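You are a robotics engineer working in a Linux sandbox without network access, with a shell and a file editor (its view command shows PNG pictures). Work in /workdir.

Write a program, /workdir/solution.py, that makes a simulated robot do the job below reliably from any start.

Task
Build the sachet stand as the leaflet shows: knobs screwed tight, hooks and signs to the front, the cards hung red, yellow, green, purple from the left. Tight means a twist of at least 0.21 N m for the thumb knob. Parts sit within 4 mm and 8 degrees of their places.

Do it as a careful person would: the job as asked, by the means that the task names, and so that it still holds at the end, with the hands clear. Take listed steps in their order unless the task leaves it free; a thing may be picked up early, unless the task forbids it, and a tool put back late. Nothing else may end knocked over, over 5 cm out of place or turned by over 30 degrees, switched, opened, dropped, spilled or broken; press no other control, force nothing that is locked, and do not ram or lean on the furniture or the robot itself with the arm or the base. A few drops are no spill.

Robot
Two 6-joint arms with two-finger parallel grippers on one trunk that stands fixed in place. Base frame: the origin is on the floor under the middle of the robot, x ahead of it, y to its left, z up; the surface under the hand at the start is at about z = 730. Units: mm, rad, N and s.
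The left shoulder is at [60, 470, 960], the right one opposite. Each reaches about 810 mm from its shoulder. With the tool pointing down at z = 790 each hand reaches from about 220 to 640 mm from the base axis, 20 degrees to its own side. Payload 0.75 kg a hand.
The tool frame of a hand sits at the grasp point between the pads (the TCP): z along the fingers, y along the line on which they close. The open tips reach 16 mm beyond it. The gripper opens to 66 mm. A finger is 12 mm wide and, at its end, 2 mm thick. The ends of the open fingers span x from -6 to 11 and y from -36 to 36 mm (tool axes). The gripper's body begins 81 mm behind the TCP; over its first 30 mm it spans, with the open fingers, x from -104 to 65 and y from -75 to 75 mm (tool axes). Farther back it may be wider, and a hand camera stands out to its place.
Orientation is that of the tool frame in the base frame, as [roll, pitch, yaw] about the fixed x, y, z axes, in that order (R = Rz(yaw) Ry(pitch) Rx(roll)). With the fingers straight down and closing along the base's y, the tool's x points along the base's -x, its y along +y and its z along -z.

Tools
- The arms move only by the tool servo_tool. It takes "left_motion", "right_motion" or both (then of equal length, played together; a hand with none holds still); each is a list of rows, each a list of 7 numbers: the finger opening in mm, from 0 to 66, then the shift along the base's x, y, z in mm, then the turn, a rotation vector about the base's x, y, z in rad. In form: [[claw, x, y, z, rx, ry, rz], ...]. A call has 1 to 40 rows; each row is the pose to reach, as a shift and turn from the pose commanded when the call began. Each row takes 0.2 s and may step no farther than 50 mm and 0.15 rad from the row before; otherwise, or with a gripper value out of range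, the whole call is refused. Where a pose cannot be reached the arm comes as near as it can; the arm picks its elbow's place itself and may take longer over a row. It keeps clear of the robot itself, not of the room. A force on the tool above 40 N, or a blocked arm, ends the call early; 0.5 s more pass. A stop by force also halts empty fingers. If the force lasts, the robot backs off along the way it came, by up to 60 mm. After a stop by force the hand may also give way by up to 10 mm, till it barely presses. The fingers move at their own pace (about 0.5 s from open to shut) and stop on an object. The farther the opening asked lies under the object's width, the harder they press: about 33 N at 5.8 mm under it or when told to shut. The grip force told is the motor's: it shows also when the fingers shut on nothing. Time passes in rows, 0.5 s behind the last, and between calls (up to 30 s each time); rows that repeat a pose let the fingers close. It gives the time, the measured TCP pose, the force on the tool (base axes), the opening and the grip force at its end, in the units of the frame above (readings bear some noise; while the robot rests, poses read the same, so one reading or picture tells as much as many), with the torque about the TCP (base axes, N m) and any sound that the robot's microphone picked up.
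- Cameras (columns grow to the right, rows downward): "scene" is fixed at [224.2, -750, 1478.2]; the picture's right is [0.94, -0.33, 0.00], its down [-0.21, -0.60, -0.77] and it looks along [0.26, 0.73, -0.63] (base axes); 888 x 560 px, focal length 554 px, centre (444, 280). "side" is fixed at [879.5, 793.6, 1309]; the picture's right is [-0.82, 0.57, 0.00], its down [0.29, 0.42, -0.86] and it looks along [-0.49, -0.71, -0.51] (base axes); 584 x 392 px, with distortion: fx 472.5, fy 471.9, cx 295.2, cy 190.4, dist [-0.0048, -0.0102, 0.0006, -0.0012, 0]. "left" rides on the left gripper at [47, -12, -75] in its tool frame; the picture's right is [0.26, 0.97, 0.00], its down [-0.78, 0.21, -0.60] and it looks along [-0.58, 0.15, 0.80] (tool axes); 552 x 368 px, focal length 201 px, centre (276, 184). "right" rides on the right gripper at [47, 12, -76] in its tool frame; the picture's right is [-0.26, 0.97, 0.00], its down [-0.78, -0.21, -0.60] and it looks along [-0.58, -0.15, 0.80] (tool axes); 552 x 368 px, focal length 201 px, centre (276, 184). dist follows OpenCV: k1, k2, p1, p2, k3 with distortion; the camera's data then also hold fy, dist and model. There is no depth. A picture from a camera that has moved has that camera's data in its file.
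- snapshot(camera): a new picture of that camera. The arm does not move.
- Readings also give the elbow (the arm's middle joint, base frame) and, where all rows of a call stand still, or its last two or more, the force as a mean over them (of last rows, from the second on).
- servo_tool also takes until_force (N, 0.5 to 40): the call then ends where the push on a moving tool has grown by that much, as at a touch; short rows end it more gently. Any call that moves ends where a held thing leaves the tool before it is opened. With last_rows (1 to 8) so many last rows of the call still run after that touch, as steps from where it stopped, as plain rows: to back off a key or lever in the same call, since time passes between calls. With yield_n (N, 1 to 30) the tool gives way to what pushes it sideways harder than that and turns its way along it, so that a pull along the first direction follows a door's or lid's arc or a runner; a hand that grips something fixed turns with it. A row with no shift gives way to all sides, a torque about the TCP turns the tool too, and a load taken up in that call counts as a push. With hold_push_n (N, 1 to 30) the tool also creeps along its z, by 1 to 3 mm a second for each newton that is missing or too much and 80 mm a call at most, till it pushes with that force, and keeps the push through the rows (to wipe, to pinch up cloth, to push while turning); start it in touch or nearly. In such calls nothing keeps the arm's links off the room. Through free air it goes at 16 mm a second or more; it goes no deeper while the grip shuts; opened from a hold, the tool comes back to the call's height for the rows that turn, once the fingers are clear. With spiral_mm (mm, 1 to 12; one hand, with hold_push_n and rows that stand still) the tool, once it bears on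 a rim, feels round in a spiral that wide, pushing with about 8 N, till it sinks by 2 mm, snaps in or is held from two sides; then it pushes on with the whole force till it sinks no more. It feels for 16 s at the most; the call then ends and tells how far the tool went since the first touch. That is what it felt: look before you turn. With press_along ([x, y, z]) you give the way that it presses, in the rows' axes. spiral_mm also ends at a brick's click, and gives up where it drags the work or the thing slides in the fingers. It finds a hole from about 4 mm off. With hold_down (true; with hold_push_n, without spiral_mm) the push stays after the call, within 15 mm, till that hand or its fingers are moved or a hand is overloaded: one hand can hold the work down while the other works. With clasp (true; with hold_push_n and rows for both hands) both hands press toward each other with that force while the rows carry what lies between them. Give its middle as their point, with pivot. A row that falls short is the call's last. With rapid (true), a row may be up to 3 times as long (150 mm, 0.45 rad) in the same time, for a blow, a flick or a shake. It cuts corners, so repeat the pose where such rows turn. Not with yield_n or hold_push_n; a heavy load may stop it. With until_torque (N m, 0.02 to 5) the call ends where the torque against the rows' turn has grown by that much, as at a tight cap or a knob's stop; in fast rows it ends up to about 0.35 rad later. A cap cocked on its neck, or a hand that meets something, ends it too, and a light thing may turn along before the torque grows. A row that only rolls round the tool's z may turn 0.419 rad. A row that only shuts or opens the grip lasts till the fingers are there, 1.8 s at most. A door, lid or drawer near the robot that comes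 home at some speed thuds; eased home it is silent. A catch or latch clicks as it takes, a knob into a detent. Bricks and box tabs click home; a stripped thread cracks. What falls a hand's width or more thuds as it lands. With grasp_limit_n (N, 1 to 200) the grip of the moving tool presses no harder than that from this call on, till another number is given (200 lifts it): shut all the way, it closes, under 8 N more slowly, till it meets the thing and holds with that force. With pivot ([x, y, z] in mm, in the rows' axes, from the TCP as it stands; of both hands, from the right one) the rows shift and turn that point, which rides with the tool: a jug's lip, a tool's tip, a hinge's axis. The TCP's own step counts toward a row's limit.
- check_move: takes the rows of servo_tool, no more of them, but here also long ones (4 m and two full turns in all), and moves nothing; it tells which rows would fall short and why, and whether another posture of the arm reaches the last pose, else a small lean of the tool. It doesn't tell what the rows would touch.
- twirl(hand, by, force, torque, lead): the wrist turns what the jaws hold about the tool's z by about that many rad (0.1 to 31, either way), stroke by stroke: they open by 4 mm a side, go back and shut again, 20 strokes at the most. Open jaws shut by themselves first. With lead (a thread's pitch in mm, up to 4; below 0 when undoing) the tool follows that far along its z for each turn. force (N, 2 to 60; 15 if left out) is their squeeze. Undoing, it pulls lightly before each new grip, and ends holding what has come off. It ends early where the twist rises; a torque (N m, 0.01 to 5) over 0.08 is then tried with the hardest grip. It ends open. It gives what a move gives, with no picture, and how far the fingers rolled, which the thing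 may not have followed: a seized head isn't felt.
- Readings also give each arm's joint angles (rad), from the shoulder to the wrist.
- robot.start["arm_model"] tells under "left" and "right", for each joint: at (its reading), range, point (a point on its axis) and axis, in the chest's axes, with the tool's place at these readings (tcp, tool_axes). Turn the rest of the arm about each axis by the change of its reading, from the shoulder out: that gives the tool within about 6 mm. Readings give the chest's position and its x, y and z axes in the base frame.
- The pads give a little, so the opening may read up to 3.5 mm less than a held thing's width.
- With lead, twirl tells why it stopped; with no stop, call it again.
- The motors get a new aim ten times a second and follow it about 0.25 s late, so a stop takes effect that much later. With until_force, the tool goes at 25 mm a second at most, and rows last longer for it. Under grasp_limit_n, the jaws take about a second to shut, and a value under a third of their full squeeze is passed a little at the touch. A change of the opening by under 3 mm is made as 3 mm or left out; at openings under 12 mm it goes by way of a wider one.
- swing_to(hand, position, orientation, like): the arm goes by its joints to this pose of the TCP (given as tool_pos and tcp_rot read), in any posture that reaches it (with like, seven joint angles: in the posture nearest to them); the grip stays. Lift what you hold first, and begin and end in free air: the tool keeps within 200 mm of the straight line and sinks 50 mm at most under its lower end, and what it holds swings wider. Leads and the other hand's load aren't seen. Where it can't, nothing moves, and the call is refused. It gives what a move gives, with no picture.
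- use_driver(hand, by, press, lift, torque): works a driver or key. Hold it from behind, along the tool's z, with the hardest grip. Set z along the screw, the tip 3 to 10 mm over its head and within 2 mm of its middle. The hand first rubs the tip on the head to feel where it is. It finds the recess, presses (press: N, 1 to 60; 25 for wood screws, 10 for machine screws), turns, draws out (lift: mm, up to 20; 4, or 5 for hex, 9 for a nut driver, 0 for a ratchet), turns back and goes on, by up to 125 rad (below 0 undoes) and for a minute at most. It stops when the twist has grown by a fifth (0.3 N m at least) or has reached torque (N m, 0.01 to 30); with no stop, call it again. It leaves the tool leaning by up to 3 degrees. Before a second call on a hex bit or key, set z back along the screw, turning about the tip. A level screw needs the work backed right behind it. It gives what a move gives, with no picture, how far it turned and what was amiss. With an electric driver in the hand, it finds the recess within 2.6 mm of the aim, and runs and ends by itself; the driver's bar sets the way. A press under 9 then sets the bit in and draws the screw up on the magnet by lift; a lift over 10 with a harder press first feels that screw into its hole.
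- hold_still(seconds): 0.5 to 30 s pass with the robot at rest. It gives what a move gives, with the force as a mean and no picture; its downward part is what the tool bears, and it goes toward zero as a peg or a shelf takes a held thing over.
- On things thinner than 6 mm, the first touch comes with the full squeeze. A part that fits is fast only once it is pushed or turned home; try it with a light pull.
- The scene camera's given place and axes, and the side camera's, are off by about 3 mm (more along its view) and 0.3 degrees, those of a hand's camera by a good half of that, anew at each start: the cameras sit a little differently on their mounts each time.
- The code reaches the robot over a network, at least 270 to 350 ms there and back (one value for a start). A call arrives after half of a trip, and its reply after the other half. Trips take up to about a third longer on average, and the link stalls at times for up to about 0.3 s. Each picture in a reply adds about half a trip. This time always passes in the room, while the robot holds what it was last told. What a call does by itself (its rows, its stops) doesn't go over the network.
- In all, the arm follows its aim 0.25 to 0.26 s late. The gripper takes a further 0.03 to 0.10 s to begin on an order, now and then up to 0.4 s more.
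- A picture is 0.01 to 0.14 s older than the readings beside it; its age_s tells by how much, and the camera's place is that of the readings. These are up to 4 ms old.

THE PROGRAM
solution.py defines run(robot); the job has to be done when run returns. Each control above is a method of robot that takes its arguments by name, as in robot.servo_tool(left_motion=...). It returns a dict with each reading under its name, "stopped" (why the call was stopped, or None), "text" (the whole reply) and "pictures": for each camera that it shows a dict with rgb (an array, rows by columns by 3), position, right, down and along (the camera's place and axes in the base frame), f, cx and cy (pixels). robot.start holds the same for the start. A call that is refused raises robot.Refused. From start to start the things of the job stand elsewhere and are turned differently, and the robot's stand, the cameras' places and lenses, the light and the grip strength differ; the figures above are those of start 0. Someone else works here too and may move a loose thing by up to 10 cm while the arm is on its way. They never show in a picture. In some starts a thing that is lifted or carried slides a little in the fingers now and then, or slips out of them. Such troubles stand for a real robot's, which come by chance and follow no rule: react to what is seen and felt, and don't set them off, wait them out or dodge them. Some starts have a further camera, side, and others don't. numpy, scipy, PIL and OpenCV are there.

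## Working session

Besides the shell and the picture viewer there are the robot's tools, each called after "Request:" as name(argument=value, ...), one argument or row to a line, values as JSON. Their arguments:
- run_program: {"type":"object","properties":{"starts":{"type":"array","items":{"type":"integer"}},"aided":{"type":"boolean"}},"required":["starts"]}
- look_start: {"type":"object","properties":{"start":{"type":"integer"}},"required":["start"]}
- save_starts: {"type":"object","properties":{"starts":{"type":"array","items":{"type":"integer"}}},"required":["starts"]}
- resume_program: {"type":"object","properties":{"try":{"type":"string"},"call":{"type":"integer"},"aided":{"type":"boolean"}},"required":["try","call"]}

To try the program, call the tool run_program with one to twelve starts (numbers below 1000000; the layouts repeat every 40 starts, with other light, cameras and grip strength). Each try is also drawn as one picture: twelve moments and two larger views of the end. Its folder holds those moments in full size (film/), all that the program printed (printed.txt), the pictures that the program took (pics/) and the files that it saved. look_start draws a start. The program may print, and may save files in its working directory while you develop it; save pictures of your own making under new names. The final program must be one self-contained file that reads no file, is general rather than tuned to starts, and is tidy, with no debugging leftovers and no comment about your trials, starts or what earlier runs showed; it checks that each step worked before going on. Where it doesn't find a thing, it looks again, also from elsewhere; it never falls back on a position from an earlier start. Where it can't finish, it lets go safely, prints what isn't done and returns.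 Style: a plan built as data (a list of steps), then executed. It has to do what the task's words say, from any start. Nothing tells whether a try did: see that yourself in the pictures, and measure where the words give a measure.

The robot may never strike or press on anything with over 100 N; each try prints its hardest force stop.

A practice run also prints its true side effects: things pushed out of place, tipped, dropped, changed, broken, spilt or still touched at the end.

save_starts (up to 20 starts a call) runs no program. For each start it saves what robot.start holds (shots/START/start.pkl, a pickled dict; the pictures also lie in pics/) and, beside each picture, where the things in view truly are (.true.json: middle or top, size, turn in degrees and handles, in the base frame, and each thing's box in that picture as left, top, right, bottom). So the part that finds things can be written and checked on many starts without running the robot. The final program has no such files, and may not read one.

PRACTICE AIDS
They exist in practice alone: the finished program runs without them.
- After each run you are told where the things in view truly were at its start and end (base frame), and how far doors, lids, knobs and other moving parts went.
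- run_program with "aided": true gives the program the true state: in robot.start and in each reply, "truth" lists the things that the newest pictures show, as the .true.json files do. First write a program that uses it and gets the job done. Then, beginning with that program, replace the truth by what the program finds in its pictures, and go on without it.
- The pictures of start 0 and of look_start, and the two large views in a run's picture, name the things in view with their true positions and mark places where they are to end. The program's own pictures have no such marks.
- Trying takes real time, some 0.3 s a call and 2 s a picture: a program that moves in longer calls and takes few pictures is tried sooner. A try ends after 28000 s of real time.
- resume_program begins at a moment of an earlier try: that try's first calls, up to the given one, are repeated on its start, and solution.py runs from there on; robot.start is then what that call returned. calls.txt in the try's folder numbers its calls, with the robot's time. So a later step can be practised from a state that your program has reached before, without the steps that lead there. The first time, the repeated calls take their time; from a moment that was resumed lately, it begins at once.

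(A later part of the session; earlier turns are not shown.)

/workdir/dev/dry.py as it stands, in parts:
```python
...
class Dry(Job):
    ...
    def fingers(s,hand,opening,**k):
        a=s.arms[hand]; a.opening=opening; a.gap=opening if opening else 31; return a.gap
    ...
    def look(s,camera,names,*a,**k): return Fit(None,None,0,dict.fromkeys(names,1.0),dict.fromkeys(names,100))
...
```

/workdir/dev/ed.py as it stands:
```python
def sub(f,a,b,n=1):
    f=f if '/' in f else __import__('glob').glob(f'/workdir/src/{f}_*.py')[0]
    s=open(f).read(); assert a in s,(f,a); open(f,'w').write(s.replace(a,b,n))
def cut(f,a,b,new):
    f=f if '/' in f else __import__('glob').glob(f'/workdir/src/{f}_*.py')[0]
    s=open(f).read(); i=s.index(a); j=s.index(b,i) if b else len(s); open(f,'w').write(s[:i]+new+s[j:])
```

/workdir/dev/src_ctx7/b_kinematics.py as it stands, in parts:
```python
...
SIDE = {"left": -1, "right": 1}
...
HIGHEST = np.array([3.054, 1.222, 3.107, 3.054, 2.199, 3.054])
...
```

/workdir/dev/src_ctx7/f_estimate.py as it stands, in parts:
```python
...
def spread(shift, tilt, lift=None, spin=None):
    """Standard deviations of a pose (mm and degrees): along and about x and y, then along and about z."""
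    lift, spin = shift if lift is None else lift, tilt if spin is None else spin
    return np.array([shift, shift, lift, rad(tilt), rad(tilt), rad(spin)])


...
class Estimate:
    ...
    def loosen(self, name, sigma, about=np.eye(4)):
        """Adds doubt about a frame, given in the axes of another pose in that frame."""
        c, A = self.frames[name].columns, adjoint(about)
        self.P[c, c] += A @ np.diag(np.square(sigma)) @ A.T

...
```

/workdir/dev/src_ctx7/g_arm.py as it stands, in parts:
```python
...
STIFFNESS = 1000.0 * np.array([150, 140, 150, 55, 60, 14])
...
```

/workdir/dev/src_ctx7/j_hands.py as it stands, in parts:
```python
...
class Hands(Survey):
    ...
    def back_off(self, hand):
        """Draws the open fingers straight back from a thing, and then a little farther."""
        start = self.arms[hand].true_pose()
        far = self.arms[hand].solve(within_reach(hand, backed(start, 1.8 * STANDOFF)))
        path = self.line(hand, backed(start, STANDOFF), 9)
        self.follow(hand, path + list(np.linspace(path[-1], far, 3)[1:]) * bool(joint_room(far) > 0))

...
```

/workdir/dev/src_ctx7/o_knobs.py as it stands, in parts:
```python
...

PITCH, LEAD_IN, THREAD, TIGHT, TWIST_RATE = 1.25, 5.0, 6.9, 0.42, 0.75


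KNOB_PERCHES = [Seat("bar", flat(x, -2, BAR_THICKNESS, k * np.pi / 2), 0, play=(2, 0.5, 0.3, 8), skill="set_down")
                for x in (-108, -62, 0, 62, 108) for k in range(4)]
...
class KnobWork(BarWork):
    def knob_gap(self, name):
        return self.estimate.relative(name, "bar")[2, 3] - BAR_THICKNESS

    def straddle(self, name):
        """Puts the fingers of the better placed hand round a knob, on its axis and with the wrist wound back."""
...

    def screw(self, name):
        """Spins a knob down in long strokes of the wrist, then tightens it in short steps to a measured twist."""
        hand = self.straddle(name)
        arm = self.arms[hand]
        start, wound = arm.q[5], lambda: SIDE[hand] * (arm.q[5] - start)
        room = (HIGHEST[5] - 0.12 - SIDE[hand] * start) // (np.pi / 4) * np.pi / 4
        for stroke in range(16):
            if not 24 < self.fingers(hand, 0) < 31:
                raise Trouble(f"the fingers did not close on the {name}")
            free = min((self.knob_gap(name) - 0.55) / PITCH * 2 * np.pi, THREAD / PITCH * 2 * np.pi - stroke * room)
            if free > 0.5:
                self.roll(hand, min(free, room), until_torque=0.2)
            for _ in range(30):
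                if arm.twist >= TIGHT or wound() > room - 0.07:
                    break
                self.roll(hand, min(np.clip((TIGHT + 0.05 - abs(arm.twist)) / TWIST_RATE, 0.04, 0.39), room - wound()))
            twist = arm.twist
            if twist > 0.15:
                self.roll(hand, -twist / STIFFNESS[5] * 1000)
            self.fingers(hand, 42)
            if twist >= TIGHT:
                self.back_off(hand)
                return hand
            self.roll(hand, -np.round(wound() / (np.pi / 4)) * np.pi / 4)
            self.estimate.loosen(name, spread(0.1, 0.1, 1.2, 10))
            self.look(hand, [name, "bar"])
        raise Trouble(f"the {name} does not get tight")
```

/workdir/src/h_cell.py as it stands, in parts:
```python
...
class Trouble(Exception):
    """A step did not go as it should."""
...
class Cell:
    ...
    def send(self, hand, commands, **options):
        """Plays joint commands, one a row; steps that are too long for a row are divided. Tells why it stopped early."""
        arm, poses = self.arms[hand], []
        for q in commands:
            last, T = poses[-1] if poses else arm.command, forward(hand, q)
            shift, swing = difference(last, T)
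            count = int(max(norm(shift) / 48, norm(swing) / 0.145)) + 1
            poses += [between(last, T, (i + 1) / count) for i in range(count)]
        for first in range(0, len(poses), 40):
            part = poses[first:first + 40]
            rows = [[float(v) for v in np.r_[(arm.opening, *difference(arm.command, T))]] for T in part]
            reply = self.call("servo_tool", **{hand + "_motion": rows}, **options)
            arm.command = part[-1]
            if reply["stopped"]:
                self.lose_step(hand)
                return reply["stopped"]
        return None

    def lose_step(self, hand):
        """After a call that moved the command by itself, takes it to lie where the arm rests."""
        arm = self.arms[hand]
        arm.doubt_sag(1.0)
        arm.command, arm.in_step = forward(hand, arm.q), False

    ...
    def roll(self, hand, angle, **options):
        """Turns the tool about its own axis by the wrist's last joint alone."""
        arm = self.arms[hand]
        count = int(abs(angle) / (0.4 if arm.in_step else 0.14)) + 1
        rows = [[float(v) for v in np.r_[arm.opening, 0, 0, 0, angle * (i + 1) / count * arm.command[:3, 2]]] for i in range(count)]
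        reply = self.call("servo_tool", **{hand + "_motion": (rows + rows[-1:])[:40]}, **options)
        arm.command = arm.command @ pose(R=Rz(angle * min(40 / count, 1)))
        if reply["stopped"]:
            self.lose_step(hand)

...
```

```bash
cd /workdir; grep -a -c "" runs/04[1-4]*/log.txt | head -40; grep -a -h "!!" runs/04[1-4]*/log.txt | sed 's/^[^!]*!! *//' | cut -c1-70 | sed 's/[0-9]\+//g' | sort | uniq -c | sort -rn | head -40; cat dev/log.py; cat G O; cat dev/ed.py
```

```text
runs/041_start1/log.txt:799
runs/041_start10/log.txt:823
runs/041_start13/log.txt:111
runs/041_start17/log.txt:904
runs/041_start20/log.txt:764
runs/041_start22/log.txt:107
runs/041_start25/log.txt:763
runs/041_start3/log.txt:118
runs/041_start36/log.txt:191
runs/041_start7/log.txt:393
runs/042_start10/log.txt:110
runs/042_start13/log.txt:170
runs/042_start2/log.txt:269
runs/042_start22/log.txt:203
runs/042_start29/log.txt:37
runs/042_start3/log.txt:40
runs/042_start32/log.txt:146
runs/042_start35/log.txt:284
runs/042_start36/log.txt:104
runs/042_start6/log.txt:478
runs/042_start7/log.txt:279
runs/042_start9/log.txt:169
runs/043_start36/log.txt:674
runs/044_start43/log.txt:987
runs/044_start44/log.txt:269
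runs/044_start45/log.txt:346
runs/044_start46/log.txt:78
runs/044_start47/log.txt:934
runs/044_start48/log.txt:605
runs/044_start49/log.txt:1078
runs/044_start51/log.txt:479
runs/044_start52/log.txt:883
runs/044_start54/log.txt:1031
runs/044_start62/log.txt:724
runs/044_start69/log.txt:769
     24 put a hook into hole : no hand can take the hook  to its place
     22 bring the foot within reach: the foot has been moved
     19 lay the cross bar on the posts: no hand can take the bar to its place
     16 bring the foot within reach: the right tray has been moved
     12 bring the foot within reach: the foot slipped out of the fingers
     10 put a hook into hole : the hook  is not between the fingers
     10 bring the foot within reach: the left tray has been moved
      8 lay the cross bar on the posts: the left arm does not reach there
      6 screw the right knob tight: the foot has been moved
      6 find the parts on the left tray: the left tray has been moved
      5 screw the right knob tight: the fingers did not close on the knob 
      5 screw the left knob tight: the fingers did not close on the knob 
      5 hang the yellow card: the yellow card is not to be seen
      5 hang the red card: the red card is not to be seen
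      4 screw the left knob tight: the foot has been moved
      4 put the price plate into its holder: the foot is not where it was
      4 put a hook into hole : the left tray has been moved
      4 put a hook into hole : the left arm was stopped: stopped in row  (le
      4 lay the cross bar on the posts: the left arm cannot go straight there
      4 hang the red card: the red card is not where it was
      4 hang the green card: the green card is not to be seen
      4 find the parts on the left tray: the knob  is not to be seen
      3 set the right knob on its stud: the right tray has been moved
      3 put the price plate into its holder: the foot is not to be seen
      3 hang the yellow card: the yellow card is not where it was
      3 hang the yellow card: the yellow card is not between the fingers
      3 hang the green card: the green card is not where it was
      3 find the parts on the left tray: the left tray is not to be seen
      2 set the right knob on its stud: the knob  is not between the fingers
      2 set the right knob on its stud: the knob  does not go in
      2 screw the left knob tight: the left arm cannot go straight there
      2 lay the cross bar on the posts: the left tray has been moved
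      2 hang the red card: the red card is not between the fingers
      2 find the parts on the right tray: the green card is not to be seen
      2 find the parts on the right tray: the foot has been moved
      1 screw the right knob tight: the foot is not to be seen
      1 screw the left knob tight: the knob  is not where it was
      1 put the price plate into its holder: no clear way for the right arm
      1 put the header into the bar's slot: the header does not sit in its pla
      1 put a hook into hole : the left tray is not where it was
# ======== dev logging for the whole job
from itertools import groupby
def trace(name,after):
    f=getattr(Job,name)
    def g(s,*a,**k):
        r=f(s,*a,**k); after(s,r,*a,**k); return r
    setattr(Job,name,g)
def st(c,h,t):
    a=c.arms[h]; say(t,show(a.true_pose()),'gap %.1f sq %.0f'%(a.gap,a.squeeze),'F',a.force.round())
def table(c,edge):
    trays=np.array([corners(placed(c.pose(n),SHAPES[n].boxes[:1]))[0] for n in ('left tray','right tray')]); back,middle=trays[...,0].max(),trays[...,1].mean(); c.edge=edge
    c.fixed=np.concatenate([TABLE_TOP,boxes_from([((back+40,1200),(middle-280,middle+280),(TABLE,1020)),((back+170,1200),(-1500,1500),(TABLE,1500)),((edge,1200),(-1500,trays[...,1].min()-70),(TABLE,930)),((edge,1200),(trays[...,1].max()+260,1500),(TABLE,1100))])])
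fl=lambda v:' '.join('%.1f'%x for x in v)
def sstate(c,h,seat):
    name=c.arms[h].held; C=c.estimate.doubt(name,seat.on,seat.corner)
    return '[%s | %s] sd %s Fz %.0f'%(fl(c.offset(name,seat)-seat.depth*Z),fl(deg(rotvec((inv(seat.frame(c.estimate))@c.pose(name))[:3,:3]))),fl(np.sqrt(np.diag(C)[:3])),c.arms[h].force[2])
KEYS={'post':'square post','hook':'display hook','knob':'thumb knob','bar':'cross bar','plate':'sachet price plate','header':'spice header','foot':'sachet stand foot','red':'chilli sachet card','yellow':'turmeric sachet card','green':'mint sachet card','purple':'masala sachet card'}
def truth_of(c,name):
    key=KEYS.get(name.split()[0])
    if key not in TRUTH: return ''
    m=apply(c.pose(name),middle_of(name)); t=min(TRUTH[key],key=lambda t:norm(np.array(t['centre'])-m))
    return 'est %s y%.0f t%.0f truth d%s y%d t%d'%(m.round(),deg(yaw_of(c.pose(name))),angle_between(c.pose(name)[:3,2],Z),(np.array(t['centre'])-m).round(1),t['yaw'],t['tilt'])
trace('plan_drag',lambda c,p,*a: say('foot',show(c.pose('foot')),p and [(k,len(list(v))-1) for k,v in groupby(x[0] for x in p)]))
trace('pull',lambda c,r,hand,socket,grip,states: st(c,hand,'pulled %.0f'%r))
for nm in ('hover','feel_in','push_home'): trace(nm,lambda c,r,h,seat,*a,nm=nm,**k: say(nm,sstate(c,h,seat)))
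def wit_(c,r,h,seat):
    if not c.witness: return say('NO WITNESS')
    p=apply(c.pose(c.arms[h].held),seat.corner); d=p-c.pose(OTHER[h])[:3,3]; e=p-c.pose(h)[:3,3]
    say('  witness far %.0f tilt %.0f toward %.0f vs own %.0f closing %.0f'%(norm(d),angle_between(d,-Z),deg(np.arctan2(d[1],d[0])),angle_between(d,e),angle_between(d,c.arms[h].true_pose()[:3,1])))
trace('call_witness',wit_)
def wat_(c,r,h,marks,*a):
    n=c.arms[h].held; T=c.estimate.relative(n,h+' tool')@pose(middle_of(n)); ref='bar' if 'bar' in c.fitted else 'foot'
    say('  held',n,'in tool',fl(T[:3,3]),'|',truth_of(c,n)[4:].split('] ',1)[-1],'| ref',truth_of(c,ref).split('truth')[-1])
trace('watch',wat_)
trace('take',lambda c,r,h,name,*a,**k: st(c,h,'took '+name))
trace('lift',lambda c,r,h,*a,**k: st(c,h,'lifted'))
trace('hang',lambda c,r,h,seat: say('hung',sstate(c,h,seat)))
trace('way_for',lambda c,r,name,*a,**k: say('  way',name,round(r[0],1),r[1] and [(h,n,int(angle_between(KINDS[kind_of(name)].grips[n].pose[:3,2],-Z)),s.on,int(s.place[0,3])) for h,n,s in r[1]]))
trace('let_go',lambda c,r,h,seat,*a: say('seated',c.errand.name,fl(c.offset(c.errand.name,seat)),truth_of(c,c.errand.name)))
trace('roll',lambda c,r,h,ang,**k: say('  roll %.0f q6 %.0f twist %.2f'%(deg(ang),deg(c.arms[h].q[5]),c.arms[h].twist)))
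trace('refind',lambda c,r,name: say('REFOUND',name,c.estimate.frames[name].parent,truth_of(c,name)))
trace('survey_left_tray',lambda c,r: [say('  found',n,c.estimate.frames[n].parent,truth_of(c,n)) for n in c.things() if 'tray' not in n]+[say('edge %.0f'%c.edge)])
_ev=Job.evidence; _sus=Job.suspect; _ver=Job.verify; _dec=Job.decide; _judge=Job.judge; LAST={}
def ev_(s,*a):
    LAST['ev']=r=_ev(s,*a); return r
def sus_(s,picture,name,*a):
    t=np.trace(s.estimate.P); r=_sus(s,picture,name,*a)
    if np.trace(s.estimate.P)>t+1e-6: say('SHIFTED',name)
    return r
def ver_(s,hand,name,*a):
    T=s.pose(name)
    try: return _ver(s,hand,name,*a)
    finally: say('  verify',name,'%.1f'%LAST.get('ev',0),'moved',fl(difference(T,s.pose(name))[0]),truth_of(s,name))
def judge_(s,*a):
    v=_judge(s,*a); LAST.setdefault('J',[]).append(v); return v
def dec_(s,name,*a):
    LAST['J']=J=[]; r=_dec(s,name,*a); J.sort(key=lambda v:-v.sum()); say('  decide',name,r[1],len(J),*[v.round(1) for v in J[:2]]); return r
Job.evidence,Job.suspect,Job.verify,Job.decide,Job.judge=ev_,sus_,ver_,dec_,judge_
_print=print
def print(*a,**k):
    if 'file' not in k and 'flush' not in k and SAVE[0]: say('!!',*a)
    else: _print(*a,**k)
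def go_on(c,first,last=99):
    import traceback
    steps=list(PLAN[first:last])
    while steps:
        step=steps[0]; i=PLAN.index(step); say('==',i,step.title)
        try: ok=c.carry_out(step)
        except Exception: say('CRASH',traceback.format_exc()[-900:]); ok=False
        if not ok: _print('failed at',i,step.title); c.stand_down(); return
        steps,c.again=sorted(c.again,key=PLAN.index)+steps[1:],[]
        dump(c,'s%02d.pkl'%i)
    _print('done; cpu %.0f'%time.process_time())
_bo=Job.borne_out
def bo_(s,name,pics):
    LAST['ev']=r=_bo(s,name,pics)
    if s.step and s.step.action==Job.inspect: say('  inspect',name,'%.1f'%r,truth_of(s,name).split('truth')[-1])
    return r
Job.borne_out=bo_
def resume(robot,run,start,tag):
    import glob
    d='/workdir/runs/%03d_start%d'%(run,start)
    return load((glob.glob(f'{d}/{tag}.pkl')+sorted(glob.glob(f'{d}/o/{tag}_*.pkl')))[0],Spy(robot))
def run(robot):
    go_on(Job(Spy(robot)),0)
#!/bin/bash
# G run start [from-call] [lines]: log without looks
awk -v f=${3:-0} '{c=$1; gsub(/\[/,"",c); if (c+0>=f || $0 !~ /^\[/) print}' /workdir/runs/$(printf %03d $1)_start$2/log.txt | grep -v "  look \|  roll \|  found \|  way \|  held \|  decide " | head -${4:-60} | cut -c1-${5:-170}
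#!/usr/bin/env python3
# O run start scale cols call[:cam] ... -> v/a.png (last overlay of that call, or nearest earlier)
import sys,glob,os
sys.path.insert(0,'/workdir'); from mont import mont
run,start,scale,cols=sys.argv[1:5]; d='/workdir/runs/%03d_start%s/o/'%(int(run),start); fs=sorted(glob.glob(d+'[0-9]*.jpg')); out=[]
for a in sys.argv[5:]:
    n,_,cam=a.partition(':'); c=[f for f in fs if int(os.path.basename(f)[:4])<=int(n) and cam in os.path.basename(f)]
    last=os.path.basename(c[-1])[:4]; c=[f for f in c if os.path.basename(f)[:4]==last]; out.append(c[0] if not os.environ.get('X') else c[-1])
if os.path.exists('/workdir/v/a.png'): os.remove('/workdir/v/a.png')
mont(out,'/workdir/v/a.png',int(cols),float(scale),1.0)
def sub(f,a,b,n=1):
    f=f if '/' in f else __import__('glob').glob(f'/workdir/src/{f}_*.py')[0]
    s=open(f).read(); assert a in s,(f,a); open(f,'w').write(s.replace(a,b,n))
def cut(f,a,b,new):
    f=f if '/' in f else __import__('glob').glob(f'/workdir/src/{f}_*.py')[0]
    s=open(f).read(); i=s.index(a); j=s.index(b,i) if b else len(s); open(f,'w').write(s[:i]+new+s[j:])
```

```bash
cd /workdir; for s in 47 48 51 43; do echo "== $s"; awk '/== 9 /,/== 10 /' runs/044_start$s/log.txt | grep -a "roll\|!!\|verify" | head -42 | sed 's/^\[ *\([0-9]*\)[^]]*\] */\1 /; s/ *roll / r/; s/ q6 / q/; s/ twist / t/' | cut -c1-60 | tr '\n' ';' | cut -c1-1100; echo; done; cat dev/x2.py | head -80
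```

```text
== 47
376 verify knob 1 3.4 moved 0.1 0.2 -0.2 est [ 410. -137.  9;384 r270 q21 t-0.09;385 r22 q41 t0.24;386 r18 q58 t0.36;387 r8 q66 t0.40;388 r6 q72 t0.41;389 r4 q76 t0.43;390 r-2 q76 t0.09;

== 48
320 verify knob 2 3.0 moved -0.2 0.0 -0.2 est [ 338. -239.  ;325 r270 q131 t0.08;327 r-270 q-138 t0.00;330 r270 q130 t0.18;331 r-1 q130 t-0.00;333 r-270 q-139 t-0.03;336 r270 q130 t0.12;338 r-270 q-139 t0.04;341 r270 q130 t0.06;343 r-270 q-139 t0.02;346 r270 q130 t0.11;348 r-270 q-139 t-0.03;351 r270 q130 t0.06;353 r-270 q-139 t-0.05;356 r270 q130 t0.07;358 r-270 q-139 t-0.03;361 r97 q-42 t0.10;362 r22 q-20 t0.11;363 r22 q2 t0.06;364 r22 q24 t0.15;365 r22 q46 t0.12;366 r22 q69 t0.05;367 r22 q92 t0.08;368 r22 q114 t0.02;369 r18 q131 t0.10;371 r-270 q-138 t-0.06;374 r22 q-117 t0.36;375 r9 q-108 t0.29;376 r13 q-95 t0.16;377 r22 q-74 t0.58;378 r-2 q-74 t0.09;

== 51
269 verify knob 2 3.3 moved 0.2 0.4 -0.2 est [ 328. -210.  9;274 r270 q131 t0.06;276 r-270 q-139 t-0.04;279 r270 q131 t0.07;281 r-270 q-139 t-0.02;284 r270 q130 t0.05;286 r-270 q-139 t-0.03;289 r270 q131 t0.06;291 r-270 q-139 t-0.03;294 r270 q131 t0.01;296 r-270 q-139 t0.02;299 r270 q130 t0.07;301 r-270 q-139 t-0.02;304 r270 q131 t-0.00;306 r-270 q-139 t-0.01;309 r97 q-42 t0.03;310 r22 q-20 t0.05;311 r22 q3 t0.12;312 r22 q25 t0.04;313 r22 q47 t0.04;314 r22 q69 t0.13;315 r22 q92 t0.08;316 r22 q114 t0.10;317 r17 q131 t0.09;319 r-270 q-138 t-0.05;322 r22 q-118 t0.41;323 r5 q-113 t0.39;324 r6 q-107 t0.35;325 r9 q-98 t0.11;326 r22 q-75 t0.27;327 r15 q-60 t0.11;328 r22 q-37 t0.02;329 r22 q-15 t-0.01;330 r22 q8 t0.06;331 r22 q30 t-0.00;332 r22 q53 t-0.02;333 r22 q75 t0.01;334 r22 q97 t0.10;335 r22 q119 t0.07;336 r12 q131 t0.10;338 r-270 q-139 t-0.38;340 !! screw the right knob tight: the fingers did not close;

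== 43
412 verify knob 2 3.2 moved -2.2 1.2 -0.5 est [ 338. -188.  ;418 r270 q135 t0.04;420 r-270 q-134 t-0.00;423 r270 q135 t0.08;425 r-270 q-134 t-0.01;428 r270 q136 t0.08;430 r-270 q-134 t-0.00;433 r270 q136 t0.07;435 r-270 q-134 t-0.03;438 r270 q135 t0.08;440 r-270 q-134 t-0.02;443 r270 q135 t0.07;445 r-270 q-134 t-0.03;448 r270 q135 t0.08;450 r-270 q-134 t0.03;453 r97 q-38 t0.06;454 r22 q-15 t0.09;455 r22 q7 t0.09;456 r22 q30 t0.09;457 r22 q52 t0.14;458 r22 q74 t0.06;459 r22 q97 t0.05;460 r22 q119 t0.10;461 r17 q136 t0.16;462 r-1 q136 t0.00;464 r-270 q-134 t-0.01;467 r22 q-114 t0.55;468 r-2 q-114 t0.01;

def st(c,h,t):
    a=c.arms[h]; say(t,show(a.true_pose()),'gap %.1f sq %.0f'%(a.gap,a.squeeze),'F',a.force,'c-q',deg(inverse(h,a.command)-a.q-a.lead(a.q)))
def begin(robot):
    robot=Spy(robot); c=Job(robot); from_truth(c)
    for cam,d in robot.start['pictures'].items():
        c.look(cam,[n for n in c.things() if cam in HANDS or 'hook' not in n],c.picture(cam,d))
    return c
def best_grip(c,h,name,grips,gap):
    a=c.arms[h]; out=[]
    for G in grips:
        q=a.solve(c.pose(name)@G)
        if joint_room(q)>0.1: out.append((min(joint_room(q),.4)+c.clearance(h,[q],c.obstacles(h,[name]),gap)[0]/50-.05*abs(q[5]),G))
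    return max(out,key=lambda x:x[0])[1]
def table(c,edge):
    c.edge=edge; back=max(corners(placed(c.pose(n),SHAPES[n].boxes[:1]))[0,:,0].max() for n in ('left tray','right tray'))
    c.fixed=boxes_from([((edge,1200),(-1500,1500),(TABLE-60,TABLE)),((back+40,1200),(-450,350),(TABLE,1020))])
def trace(name,after):
    f=getattr(Job,name)
    def g(s,*a,**k):
        r=f(s,*a,**k); after(s,r,*a,**k); return r
    setattr(Job,name,g)
from itertools import groupby
trace('plan_drag',lambda c,p,*a: say('foot',show(c.pose('foot')),p and [(k,len(list(v))-1) for k,v in groupby(x[0] for x in p)]))
trace('pull',lambda c,r,hand,socket,grip,states: (say('wanted',states[-1][:2],deg(states[-1][2])), st(c,hand,'pulled')))
def resume(robot,run,tag='end'):
    import glob
    d=glob.glob('/workdir/runs/%03d_*'%run)[0]
    f=(glob.glob(f'{d}/{tag}.pkl')+sorted(glob.glob(f'{d}/o/{tag}_*.pkl')))[0]
    c=load(f,Spy(robot))
    for a in c.arms.values():
        if a.friction.shape[1]==2:
            a.friction, a.friction_doubt = USUAL_FRICTION.copy(), np.array([np.diag(d ** 2) for d in FRICTION_DOUBT]); a.doubt_sag(0 if a.in_step else 1)
    return c
def finish(c,name='end'):
    c.call('hold_still',seconds=.5); dump(c,name+'.pkl'); say('saved',name)
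def rel(c,name,to,seat,t=''):
    D=inv(seat)@c.estimate.relative(name,to); C=c.estimate.doubt(name,to); s=np.sqrt(np.diag(C))
    say(t,name,'off',D[:3,3].round(1),deg(rotvec(D[:3,:3])).round(1),'sd',s[:3].round(1),deg(s[3:]).round(1))
def choose(c,h,name,grips,poses,gap,ign=()):
    obs=c.obstacles(h,[name,OTHER[h],*ign]); sc=[k+sum(c.strain(h,P@G,gap,obs) for P in poses) for k,G in grips]
    say('grip scores',np.round(sc,1)); return grips[int(np.argmin(sc))][1]
def leaned(point,closing,leans,w=.1):
    out=[]
    for s in (1,-1):
        for l in leans: out.append((w*abs(l),grip_at(np.array(point,float),s*closing,turn(rad(l)*closing)@-Z)))
    return out
_follow=Cell.follow
JL=[False]
def follow_(s,hand,path,**k):
    a=s.arms[hand]; q0=a.q.copy(); f0=np.c_[a.lead(path[-1]),a.lead(path[-1],1)-a.lead(path[-1])]; cm=a.commands(path); r=_follow(s,hand,path,**k)
    if SAVE[0]: pickle.dump((hand,q0,path[-1],cm[0][-1],cm[1],a.q,True,a.in_step,len(path)),open('moves.pkl','ab'))
    if JL[0]:
        f=lambda v:' '.join('%5.2f'%x if abs(x)<9.9 else '%5.0f'%x for x in deg(v))
        say('want',f(path[-1]-q0),'| miss',f(a.q-path[-1]),'| ctr',f(f0[:,0]),'| play',f(f0[:,1]))
    return r
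Cell.follow=follow_
def sstate(c,h,seat):
    name=c.arms[h].held; C=c.estimate.doubt(name,seat.on,seat.corner)
    f=lambda v:' '.join('%.1f'%x for x in v)
    return '[%s | %s] sd %s Fz %.0f'%(f(c.offset(name,seat)-seat.depth*Z),f(deg(rotvec((inv(seat.frame(c.estimate))@c.pose(name))[:3,:3]))),f(np.sqrt(np.diag(C)[:3])),c.arms[h].force[2])
for nm in ('hover','feel_in','push_home'): trace(nm,lambda c,r,h,seat,*a,nm=nm,**k: say(nm,sstate(c,h,seat)))
trace('take',lambda c,r,h,name,*a,**k: st(c,h,'took '+name))
def trial(c,h,seat,off,hover=5):
    if c.sunk(h,seat)>-4: c.lift(h,c.sunk(h,seat))
    c.hover(h,seat,hover,None,off); c.feel_in(h,seat); say('TRIAL',off,'IN' if c.press_in(h,seat) else 'out')
PLATE=Seat('foot',pose((0,HOLDER_Y,8)),10.5,(35,0,0),(3,0),(2.5,0),(6,0),(0,6))
def choose2(c,h,name,grips,places,gap,lift=0):
    obs=c.obstacles(h,[OTHER[h]]); obs2=c.obstacles(h,[OTHER[h],name]); best=[]
    for k,G in grips:
        s=k+c.strain(h,c.pose(name)@G,gap,obs)
        if s<np.inf: best+=[(s+c.strain(h,P@G,gap,obs2)+.5*c.strain(h,shifted(P,lift*Z)@G,gap,obs2),i,G) for i,P in enumerate(places)]
    best.sort(key=lambda b:b[0]); say('grips',[(round(float(b[0]),1),b[1],int(angle_between(b[2][:3,2],-Z)),int(b[2][2,3])) for b in best[:5]]); return best[0][1:]

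_urge=Cell.urge
def urge_(s,hand,path,extra=0.0):
    a=s.arms[hand]; T0=a.true_pose(); W=a.pose_at(path[-1]); r=_urge(s,hand,path,extra)
    if JL[0]: say('urge want',difference(T0,W)[0].round(1),'got',difference(T0,a.true_pose())[0].round(1),deg(difference(W,a.true_pose())[1]).round(1),'F',a.force.round())
    return r
Cell.urge=urge_
```

```bash
cd /workdir; ls runs/044_start47 | head -20; awk '/== 8 /,/== 10 /' runs/044_start47/log.txt | grep -av "  way\|decide" | tail -22 | cut -c1-190; awk '/== 9 /,/== 10 /' runs/044_start43/log.txt | grep -a "look" | cut -c1-150 | tail -8; grep -a -n "knob" runs/044_start47/log.txt | tail -3 | cut -c1-200; cat build.py; sed -n 1,200p dev/core.py | head -30
```

```text
calls.txt
film
film.png
log.txt
o
pics
printed.txt
s00.pkl
s01.pkl
s02.pkl
s03.pkl
s04.pkl
s05.pkl
s06.pkl
s07.pkl
s08.pkl
s09.pkl
s10.pkl
s11.pkl
s12.pkl
[367 846]   look left z3.1 k1:84/31 (0.0s)
[367 846]   look right z2.2 k1:93/86 (0.0s)
[367 846]   held knob 1 in tool 0.3 -0.2 7.1 | y-89 t1 truth d[ 2.6 -2.  -0.8] y113 t0 | ref  d[ 2.9 -2.1  0.7] y-90 t0
[371 852]   look right z3.2 k1:95/90 RT:86/223 foot:92/181 header:100/79 p1:96/28 bar:95/274 (0.1s)
[371 852]   look left z2.6 k1:92/76 RT:88/110 foot:93/128 header:72/11 green:90/29 p1:98/65 bar:85/269 (0.1s)
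[371 852]   verify knob 1 6.5 moved -0.9 1.2 1.0 est [ 410. -137.  968.] y-89 t1 truth d[ 3.1 -2.5 -1.1] y113 t0
[371 852]   look right z2.2 k1:96/88 (0.0s)
[371 852]   look left z1.3 k1:92/75 (0.0s)
[371 852] seated knob 1 -0.8 -0.7 0.8 est [ 410. -138.  968.] y-89 t1 truth d[ 3.1 -2.5 -1.1] y113 t0
[371 852] == 9 screw the right knob tight
[376 877]   look right z2.2 k1:93/85 RT:94/159 foot:86/221 header:100/9 p1:100/8 bar:87/455 (0.1s)
[376 877]   verify knob 1 3.4 moved 0.1 0.2 -0.2 est [ 410. -137.  968.] y-89 t1 truth d[ 3.  -2.7 -0.9] y113 t0
[378 880]   look right z1.4 k1:89/93 RT:96/167 foot:94/239 p1:75/12 bar:96/440 (0.2s)
[384 894]   <servo_tool> row 9 (right hand): the torque grew by the amount asked
[384 894]   roll 270 q6 21 twist -0.09
[385 895]   roll 22 q6 41 twist 0.24
[386 897]   roll 18 q6 58 twist 0.36
[387 899]   roll 8 q6 66 twist 0.40
[388 900]   roll 6 q6 72 twist 0.41
[389 902]   roll 4 q6 76 twist 0.43
[390 903]   roll -2 q6 76 twist 0.09
[392 907] == 10 set the left knob on its stud
[421 882]   look right z1.8 k2:93/125 bar:91/371 (0.1s)
[426 893]   look right z1.6 k2:92/121 bar:96/355 (0.1s)
[431 904]   look right z1.7 k2:93/109 bar:99/375 (0.1s)
[436 915]   look right z1.3 k2:93/110 bar:97/374 (0.1s)
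[441 926]   look right z1.3 k2:95/109 bar:95/376 (0.1s)
[446 937]   look right z1.0 k2:94/105 bar:96/365 (0.1s)
[451 949]   look right z1.6 k2:94/106 bar:97/374 (0.1s)
[465 970]   look right z0.9 k2:90/112 bar:97/382 (0.1s)
471:[450 1032] seated knob 2 1.0 0.2 1.5 est [407. 131. 968.] y-90 t0 truth d[ 3.6 -2.4 -0.8] y158 t0
472:[450 1032] == 11 screw the left knob tight
474:[454 1044]   verify knob 2 3.6 moved 0.3 -0.0 0.0 est [408. 131. 968.] y-90 t1 truth d[ 3.3 -2.4 -0.8] y158 t0
"""python3 build.py            -> final solution.py
   python3 build.py dev/x.py   -> solution.py with the dev hooks and that experiment appended"""
import sys,glob
src=''.join(open(f).read() for f in sorted(glob.glob('/workdir/src/[a-z]_*.py')))
if len(sys.argv)>1: src+='\n\n'+open('/workdir/dev/hooks.py').read()+''.join('\n\n'+open(f).read() for f in sys.argv[1:] if f!='-')
compile(src,'solution.py','exec'); open('/workdir/solution.py','w').write(src); print(len(src.split('\n')),'lines')
import glob as _g
exec(compile(''.join(open(f).read() for f in sorted(_g.glob('/workdir/src/[a-z]_*.py')))+'\n'+open('/workdir/dev/hooks.py').read(),'core','exec'))
SAVE[0]=False
def grid(ims,cols,out):
    h=max(i.shape[0] for i in ims); w=max(i.shape[1] for i in ims); M=np.zeros((-(-len(ims)//cols)*h,cols*w,3),np.uint8)
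    for k,i in enumerate(ims): M[k//cols*h:k//cols*h+i.shape[0],k%cols*w:k%cols*w+i.shape[1]]=i
    cv2.imwrite(out,M)
def label(im,t): cv2.putText(im,t,(3,14),0,0.5,(0,255,255),1); return im
def rundir(n): return _g.glob('/workdir/runs/%03d_*'%n)[0]
def replay(n,tag):
    d=rundir(n); c=load(_g.glob(f'{d}/o/{tag}*.pkl')[0]); x=c.extra
    f=_g.glob(f"{d}/pics/{x['call']:03d}_{x['camera']}.png")[0]
    data=dict(x['data'],rgb=cv2.imread(f)[:,:,::-1].copy())
    return c,c.picture(x['camera'],data),x['names']
```

```bash
cd /workdir; for d in runs/041_* runs/043* runs/044_*; do echo "$(basename $d): $(grep -a 'SHIFTED' $d/log.txt | awk '{print $1 $4 $5}' | tr -d '[' | tr '\n' ' ' | cut -c1-170)"; done; grep -a -h "<servo\|<swing" runs/04[134]*/log.txt | sed 's/^[^<]*//; s/[0-9.]\+//g' | cut -c1-110 | sort | uniq -c | sort -rn | head; grep -a -h -o "sound[^,]\{0,60\}" runs/044*/log.txt | sort | uniq -c | head; sed -n 1,60p dev/hooks.py | cut -c1-200
```

```text
041_start1: 235bar 262bar 732yellowcard 738yellowcard 
041_start10: 62foot 589hook2 
041_start13: 62foot 
041_start17: 96foot 266post1 710hook2 
041_start20: 209post1 234bar 402knob1 528hook3 577hook2 797header 
041_start22: 
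041_start25: 217bar 683yellowcard 
041_start3: 
041_start36: 89post2 115post2 
041_start7: 
043_start36: 184bar 585redcard 
044_start43: 257bar 594hook3 913greencard 
044_start44: 138post1 
044_start45: 190post1 292bar 305bar 
044_start46: 63foot 
044_start47: 568hook3 728yellowcard 824header 
044_start48: 252bar 
044_start49: 269post1 625hook3 639hook3 761hook4 828hook1 1104yellowcard 
044_start51: 208bar 
044_start52: 206post1 317bar 621hook1 676hook3 796hook2 967hook2 975hook2 994hook2 
044_start54: 178plate 243post2 296bar 415bar 563knob2 577knob2 581knob2 585knob2 633knob2 703hook2 989redcard 
044_start62: 160foot 215post2 644hook2 
044_start69: 223post2 562hook3 
     60 <servo_tool> row  (left hand): the force on the tool passed its limit at  N (the readings are from after the s
     25 <servo_tool> left hand out of reach, approached as far as the arm can: row  (row : the arm would meet the robo
     21 <servo_tool> row  (right hand): the force on the tool passed its limit at  N (the readings are from after the 
     15 <servo_tool> row  (left hand): the held thing left the tool
      9 <servo_tool> row  (right hand): the held thing left the tool
      5 <servo_tool> row  (right hand): the torque grew by the amount asked
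      4 <servo_tool> row  (left hand): the torque grew by the amount asked
      2 <servo_tool> left hand out of reach, approached as far as the arm can: row  (row : the arm would meet the othe
      1 <servo_tool> the left forearm leant on something, up to  N
      1 <servo_tool> right hand out of reach, approached as far as the arm can: row  (row : the arm would meet the oth
# ======== dev hooks
import pickle,time,os,json,sys
np.set_printoptions(precision=2,suppress=True,linewidth=200)
CALLS=[0]; T0=time.time(); LOG=[]; CLOCK=[0]; TRUTH={}; SAVE=[True]
class Spy:
    def __init__(s,r): s._r=r; s.start=r.start; s.Refused=r.Refused; s._truth(r.start)
    def _truth(s,r):
        t2={}
        for t in r.get('truth') or []: t2.setdefault(t['name'],[]).append(t)
        TRUTH.update(t2)
    def __getattr__(s,n):
        def f(**k):
            CALLS[0]+=1; r=getattr(s._r,n)(**k); CLOCK[0]=r.get('clock',CLOCK[0]); s._truth(r)
            odd=[l for l in r['text'].split('\n') if not l.startswith(('left_','right_','left joints','right joints','clock','chest','taken','picture','truth','stops so far')) and l.strip()]
            if n!='snapshot' and (r['stopped'] or odd): say('  <%s> %s'%(n,(r['stopped'] or ' / '.join(odd)).replace('; the commanded pose is now the measured one','').replace('stopped in row','row')[
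            return r
        return f
def say(*a): print('[%d %.0f]'%(CALLS[0],CLOCK[0]),*a,flush=True,**({'file':open('log.txt','a')} if SAVE[0] else {}))
def short(n): return n.replace(' card','').replace('left tray','LT').replace('right tray','RT').replace('hook ','h').replace('post ','p').replace('knob ','k')
def overlay(E,pic,names,step=None,k=2,gain=1.3):
    im=np.clip(255*(pic.rgb[:,:,::-1]/255.)**(1/gain),0,255).astype('uint8'); im=cv2.resize(im,None,fx=k,fy=k,interpolation=cv2.INTER_CUBIC)
    eye=inv(E.pose(pic.name,step))
    for n in names:
        s=E.sighting(pic,n,step)
        for (u,v),o in zip(pic.project(apply(eye@E.pose(n,step),s.points)),s.outline):
            cv2.circle(im,(int(round(((u+.5)*k-.5)*16)),int(round(((v+.5)*k-.5)*16))),int(8*min(k,1.6)),(0,255,0) if o else (0,255,255),-1,cv2.LINE_AA,4)
    return im
def dump(cell,name,**extra):
    robot,cell.robot=cell.robot,None
    shapes={n:f.shape for n,f in cell.estimate.frames.items()}
    for f in cell.estimate.frames.values(): f.shape=bool(f.shape)
    frames=cell.estimate.frames; cell.estimate.frames={n:dict(f.__dict__) for n,f in frames.items()}
    d=dict(cell={k:v for k,v in cell.__dict__.items() if k not in('arms','estimate','views','errand','step','placed_by','again','seats')},seats={n:(type(v).__name__,dict(v.__dict__)) for n,v in cell._
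    pickle.dump(d,open(name,'wb'))
    cell.estimate.frames=frames; cell.robot=robot
    for n,f in frames.items(): f.shape=shapes[n]
def load(name,robot=None,cls=None):
    d=pickle.load(open(name,'rb')); cls=cls or globals().get('Job',Cell); c=cls.__new__(cls); c.__dict__.update(d['cell']); c.robot=robot; c.views=[]; c.errand=None; c.step=None; c.placed_by={}; c.aga
    E.frames={n:Frame(**{**f,'shape':SHAPES[n] if f['shape'] else None}) for n,f in d['frames'].items()}; c.arms={}
    for h,v in d['arms'].items():
        a=c.arms[h]=Arm.__new__(Arm); a.__dict__.update(v); a.estimate=E; E.arms[a.tool]=a
    CALLS[0]=d['calls']; c.extra=d; return c
_look,_picture=Cell.look,Cell.picture
def picture_(s,camera,data):
    p=_picture(s,camera,data); p.data={k:v for k,v in data.items()}; p.call=CALLS[0]; return p
def look_(s,camera,names,picture=None,**k):
    picture=picture or s.snap(camera); t=time.process_time(); tag='%04d_%s'%(picture.call,camera)
    if SAVE[0]:
        os.makedirs('o',exist_ok=True)
        while os.path.exists(f'o/{tag}.pkl'): tag+='x'
        dump(s,f'o/{tag}.pkl',data={k:v for k,v in picture.data.items() if k!='rgb'},names=list(names),camera=camera,call=picture.call)
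    fit=_look(s,camera,names,picture,**k)
    say('  look',camera,'z%.1f'%fit.surprise,' '.join('%s:%d/%d'%(short(n),100*fit.support[n],fit.counts[n]) for n in fit.counts if fit.counts[n]>4),'(%.1fs)'%(time.process_time()-t))
    if SAVE[0]: cv2.imwrite(f'o/{tag}.jpg',overlay(s.estimate,picture,names,k=1.5),[1,80])
    return fit
Cell.look,Cell.picture=look_,picture_
def show(T): return '(%.1f %.1f %.1f | %.1f %.1f %.1f)'%(*T[:3,3],*Rotation.from_matrix(T[:3,:3]).as_euler('xyz',degrees=True))
def from_truth(cell):
    E=cell.estimate; T=TRUTH; put=lambda n,p,b,s: E.put(n,p,b,s,SHAPES[n])
    fl=lambda t,z=TABLE: flat(*t['centre'][:2],z,rad(t['yaw']))
```

```bash
cd /workdir; for d in runs/04[134]*; do grep -a -H -A2 "held thing left" $d/log.txt | grep -av "^--" | cut -c6-150 | sed 's/log.txt//; s/<servo_tool> //' | awk 'NR%3==1 || /!!/' | head -6; done | cut -c1-140 | head -40; grep -a -h "held .* in tool" runs/044_start49/log.txt | awk '{print $1,$4,$5,$8,$9,$10}' | tr -d '[' | tr '\n' ';' | cut -c1-2500
```

```text
041_start13/:[90 171]   row 11 (left hand): the held thing left the tool
041_start20/:[52 113]   row 11 (left hand): the held thing left the tool
041_start22/:[68 156]   row 12 (right hand): the held thing left the tool
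041_start36/:[163 363]   row 6 (left hand): the held thing left the tool
041_start36/-[163 363] !! lay the cross bar on the posts: the bar slipped out of the fingers
041_start7/:[76 159]   row 7 (left hand): the held thing left the tool
041_start7/:[99 204]   row 1 (right hand): the held thing left the tool
041_start7/:[148 280]   row 6 (left hand): the held thing left the tool
041_start7/:[190 364]   row 7 (left hand): the held thing left the tool
041_start7/:[216 422]   row 12 (right hand): the held thing left the tool
041_start7/:[266 504]   row 7 (left hand): the held thing left the tool
044_start47/:[36 99]   row 7 (left hand): the held thing left the tool
044_start47/-[36 99] !! bring the foot within reach: the foot slipped out of the fingers
044_start48/:[471 1068]   row 2 (left hand): the held thing left the tool
044_start48/:[522 1186]   row 4 (left hand): the held thing left the tool
044_start48/:[565 1270]   row 2 (left hand): the held thing left the tool
044_start48/:[620 1382]   row 4 (left hand): the held thing left the tool
044_start48/:[662 1464]   row 3 (left hand): the held thing left the tool
044_start51/:[328 698]   row 2 (right hand): the held thing left the tool
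044_start51/:[365 758]   row 4 (right hand): the held thing left the tool
044_start51/:[403 818]   row 4 (right hand): the held thing left the tool
044_start51/:[441 883]   row 4 (right hand): the held thing left the tool
044_start51/:[482 951]   row 4 (right hand): the held thing left the tool
044_start54/:[89 194]   row 7 (left hand): the held thing left the tool
044_start54/-[89 194] !! bring the foot within reach: the foot slipped out of the fingers
044_start62/:[106 232]   row 9 (right hand): the held thing left the tool
044_start62/-[106 232] !! bring the foot within reach: the foot slipped out of the fingers
044_start62/:[146 306]   row 9 (left hand): the held thing left the tool
044_start62/-[146 306] !! bring the foot within reach: the foot slipped out of the fingers
180 plate in -0.0 20.3 |;184 plate in -0.0 20.4 |;188 plate in -0.0 19.9 |;213 post 1 12.3 0.2 -1.3;218 post 1 12.5 0.3 -1.4;222 post 1 12.5 0.3 -1.4;228 post 1 12.8 0.4 -1.4;250 post 1 12.4 0.1 0.8;255 post 1 12.0 0.1 1.2;260 post 1 11.7 0.0 1.4;269 post 1 11.1 -0.2 1.0;295 post 2 13.4 0.1 -0.5;299 post 2 13.5 0.2 -0.2;305 post 2 13.9 0.2 0.1;336 bar in -0.1 26.8 |;340 bar in -0.1 26.5 |;344 bar in -0.0 26.6 |;350 bar in -0.2 26.4 |;352 bar in -0.1 26.3 |;369 knob 1 4.2 0.2 10.9;393 knob 1 2.4 -0.1 8.7;398 knob 1 2.4 -0.2 8.9;402 knob 1 2.4 -0.2 8.8;407 knob 1 2.0 -0.2 7.1;488 knob 2 6.2 0.2 12.7;493 knob 2 5.8 0.3 13.5;498 knob 2 6.1 0.3 12.9;504 knob 2 6.2 0.2 12.6;509 knob 2 6.2 0.2 12.7;513 knob 2 6.3 0.2 12.4;516 knob 2 6.3 0.2 12.4;520 knob 2 6.3 0.2 12.4;525 knob 2 6.3 0.2 12.4;530 knob 2 6.3 0.2 12.4;536 knob 2 5.4 0.2 10.8;625 hook 3 -30.5 0.5 1.8;630 hook 3 -30.4 0.4 1.8;635 hook 3 -30.3 0.4 1.3;656 hook 3 -29.6 0.2 9.5;661 hook 3 -29.3 0.3 8.5;666 hook 3 -29.1 0.3 8.3;674 hook 3 -29.7 0.2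 9.2;695 hook 2 -27.4 -0.1 -6.0;700 hook 2 -27.6 -0.1 -5.7;705 hook 2 -27.9 -0.2 -5.4;713 hook 2 -27.3 -0.5 -6.3;736 hook 2 -27.8 -0.0 7.4;741 hook 2 -27.8 -0.0 7.6;746 hook 2 -27.9 0.1 6.6;752 hook 2 -28.1 0.0 6.6;776 hook 4 5.0 -31.2 24.3;781 hook 4 4.9 -31.3 24.8;785 hook 4 5.1 -31.3 25.1;793 hook 4 5.1 -31.2 24.7;813 hook 1 -27.9 0.4 15.4;817 hook 1 -27.6 0.3 15.0;819 hook 1 -27.1 0.3 14.5;823 hook 1 -28.2 0.2 13.5;843 hook 1 -28.0 -0.4 -7.3;848 hook 1 -27.9 -0.5 -7.4;853 hook 1 -27.7 -0.4 -7.9;877 red card 11.8 0.6 75.4;880 red card 12.6 0.6 75.0;883 red card 13.8 0.6 73.8;909 yellow card -10.6 -1.6 75.4;912 yellow card -11.1 -1.7 74.8;917 yellow card -10.7 -1.8 75.0;922 yellow card -10.6 -1.9 75.6;928 yellow card -10.2 -1.9 75.8;939 yellow card -10.4 -2.1 76.6;942 yellow card -10.7 -2.1 76.2;945 yellow card -10.2 -2.1 76.6;
```

```bash
cd /workdir
cd dev; cat > t1.py <<'E'
from ed import *
sub('o','PITCH, LEAD_IN, THREAD, TIGHT, TWIST_RATE = 1.25, 5.0, 6.9, 0.42, 0.75\n\n\n','PITCH, LEAD_IN, THREAD = 1.25, 5.0, 6.9\nBITING, TIGHT = 0.25, 0.45\n')
cut('o','    def screw(self','','''    def wind(self, hand, room, free):
        """Turns a gripped knob by one stroke, freely at first and then in short steps. Tells whether it has come to a stop.

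        The twist that is read includes the wrist's friction, and a weak grip rides over the knob's corners before it reads much.
        """
        arm, bites = self.arms[hand], 0
        end = SIDE[hand] * arm.q[5] + room
        if free > 0.5:
            self.roll(hand, min(free, room), until_torque=0.2)
        for _ in range(30):
            left = end - SIDE[hand] * arm.q[5]
            if bites > 1 or left < 0.07:
                break
            slipped = self.roll(hand, min(0.14 if bites else 0.26, left))
            bites += sum([arm.twist > BITING, arm.twist > TIGHT, bool(slipped and bites)])
        if arm.twist > 0.15:
            self.roll(hand, -arm.twist / STIFFNESS[5] * 1000)
        return bites > 1

    def unscrew(self, hand, angle):
        while angle > 0:
            way = min(angle, SIDE[hand] * self.arms[hand].q[5] + HIGHEST[5] - 0.12)
            self.fingers(hand, 0)
            self.roll(hand, -way)
            self.fingers(hand, 42)
            angle -= way
            if angle > 0:
                self.roll(hand, 1.5 * np.pi)

    def screw(self, name):
        """Screws a knob down until it stops. If it stops above the bar it has caught askew, and is turned back."""
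        hand = self.straddle(name)
        arm, turned = self.arms[hand], 0.0
        start = arm.q[5]
        room = (HIGHEST[5] - 0.12 - SIDE[hand] * start) // (np.pi / 4) * np.pi / 4
        for _ in range(16):
            if not 24 < self.fingers(hand, 0) < 31:
                raise Trouble(f"the fingers did not close on the {name}")
            stopped = self.wind(hand, room, min(self.knob_gap(name) - 0.55, THREAD - turned / (2 * np.pi) * PITCH) / PITCH * 2 * np.pi)
            stroke = SIDE[hand] * (arm.q[5] - start)
            turned += stroke
            self.fingers(hand, 42)
            if not stopped:
                self.roll(hand, -np.round(stroke / (np.pi / 4)) * np.pi / 4)
            self.estimate.loosen(name, spread(0.1, 0.1, 1.2, 10))
            self.look(hand, [name, "bar"])
            if stopped and self.knob_gap(name) > 3.5:
                self.unscrew(hand, turned + 0.5)
                raise Trouble(f"the {name} has caught askew")
            if stopped:
                return self.back_off(hand)
        raise Trouble(f"the {name} does not get tight")
''')
sub('h','''        if reply["stopped"]:
            self.lose_step(hand)

    def line''','''        if reply["stopped"]:
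            self.lose_step(hand)
        return reply["stopped"]

    def line''')
sub('h',"""by the wrist's last joint alone.""","""by the wrist's last joint alone. Tells why it stopped early.""")
E
python3 t1.py; cd ..; awk '/== 16 /,/== 18 /' runs/044_start49/log.txt | grep -av "  way\|decide" | sed -n 22,52p | cut -c1-175
```

```text
[883 1811]   held red card in tool 13.8 0.6 73.8 | y-91 t1 truth d[-3.3 -2.9 -1. ] y-91 t1 | ref  d[-1.2 -3.   0.1] y-90 t0
[885 1816] hung [0.2 0.3 -0.8 | 0.4 1.1 -0.2] sd 0.8 1.1 1.1 Fz 3
[889 1820]   look right z3.9 red:91/57 foot:81/133 plate:95/22 p2:50/6 h1:62/120 h2:63/30 h3:85/27 h4:52/25 k2:50/24 bar:88/119 (0.2s)
[889 1820]   look left z1.7 red:42/83 foot:91/294 plate:97/42 p2:100/10 h1:66/41 h2:93/29 h3:94/39 h4:93/43 k2:58/52 bar:66/126 (0.1s)
[889 1820]   verify red card 1.4 moved -13.0 1.4 0.7 est [314. -16. 899.] y-89 t5 truth d[ 5.7 -5.1 -1.5] y-90 t1
[889 1820]   look right z2.7 red:97/57 (0.0s)
[889 1820]   look left z2.3 red:47/83 (0.0s)
[889 1820] seated red card -0.6 -0.9 0.5 est [314. -16. 899.] y-89 t5 truth d[ 5.6 -5.  -2.1] y-90 t1
[889 1820] == 17 hang the yellow card
[893 1835]   look right z2.1 yellow:81/48 RT:96/373 header:100/91 purple:75/33 (0.1s)
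[893 1835]   verify yellow card 1.9 moved -0.1 -0.1 0.0 est [ 534. -539.  813.] y-96 t0 truth d[ 3.  -1.2  0.1] y-97 t0
[895 1838]   look right z1.5 yellow:79/62 RT:96/378 header:100/104 purple:35/55 (0.1s)
[900 1847] took yellow card (535.4 -529.2 886.5 | 179.7 -0.9 83.9) gap 1.6 sq 23 F [ 6. -0. -0.]
[903 1853] lifted (534.3 -530.7 938.5 | 180.0 -1.2 84.0) gap 1.6 sq 23 F [-2.  0. -4.]
[907 1879]   witness far 159 tilt 75 toward -0 vs own 84 closing 15
[909 1879]   look left z3.5 h4:100/6 foot:92/168 red:83/76 p1:95/110 p2:100/20 h1:49/5 h2:80/31 h3:79/63 k1:84/13 bar:89/191 (0.2s)
[909 1879]   look right z3.1 h4:86/169 foot:97/210 plate:100/28 red:31/68 h2:76/42 bar:73/386 (0.2s)
[909 1879]   look left z1.6 yellow:82/88 (0.0s)
[909 1879]   look right z2.5 yellow:61/33 (0.0s)
[909 1879]   held yellow card in tool -10.6 -1.6 75.4 | y-92 t1 truth d[  1.7  -4.8 -15.3] y-91 t1 | ref  d[-0.9 -2.7 -0.1] y-90 t0
[912 1883]   look left z2.3 foot:90/166 red:84/74 p1:95/110 p2:100/19 h1:58/6 h2:83/36 h3:81/59 k1:84/13 bar:90/197 (0.1s)
[912 1883]   look right z1.9 h4:84/148 foot:80/178 plate:100/36 red:33/56 h1:100/8 bar:68/362 (0.2s)
[912 1883]   look left z0.9 yellow:85/88 (0.0s)
[912 1883]   look right z0.7 yellow:58/32 (0.0s)
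[912 1883]   held yellow card in tool -11.1 -1.7 74.8 | y-92 t1 truth d[  1.8  -4.5 -16.2] y-91 t2 | ref  d[-0.9 -2.6 -0.2] y-90 t0
[917 1890]   look left z1.7 foot:90/161 red:87/74 p1:97/109 p2:89/19 h2:83/36 h3:79/55 k1:81/19 bar:91/205 (0.1s)
[917 1890]   look right z2.2 h4:87/145 foot:85/189 plate:100/36 red:48/60 h1:100/13 bar:68/355 (0.1s)
[917 1890]   look left z0.3 yellow:84/88 (0.0s)
[917 1890]   look right z0.5 yellow:60/33 (0.0s)
[917 1890]   held yellow card in tool -10.7 -1.8 75.0 | y-91 t1 truth d[  1.8  -4.2 -16. ] y-90 t2 | ref  d[-0.9 -2.6 -0.2] y-90 t0
[922 1896]   look left z1.2 foot:89/162 red:91/74 p1:99/109 p2:95/20 h2:82/39 h3:83/55 k1:86/20 bar:89/202 (0.1s)
```

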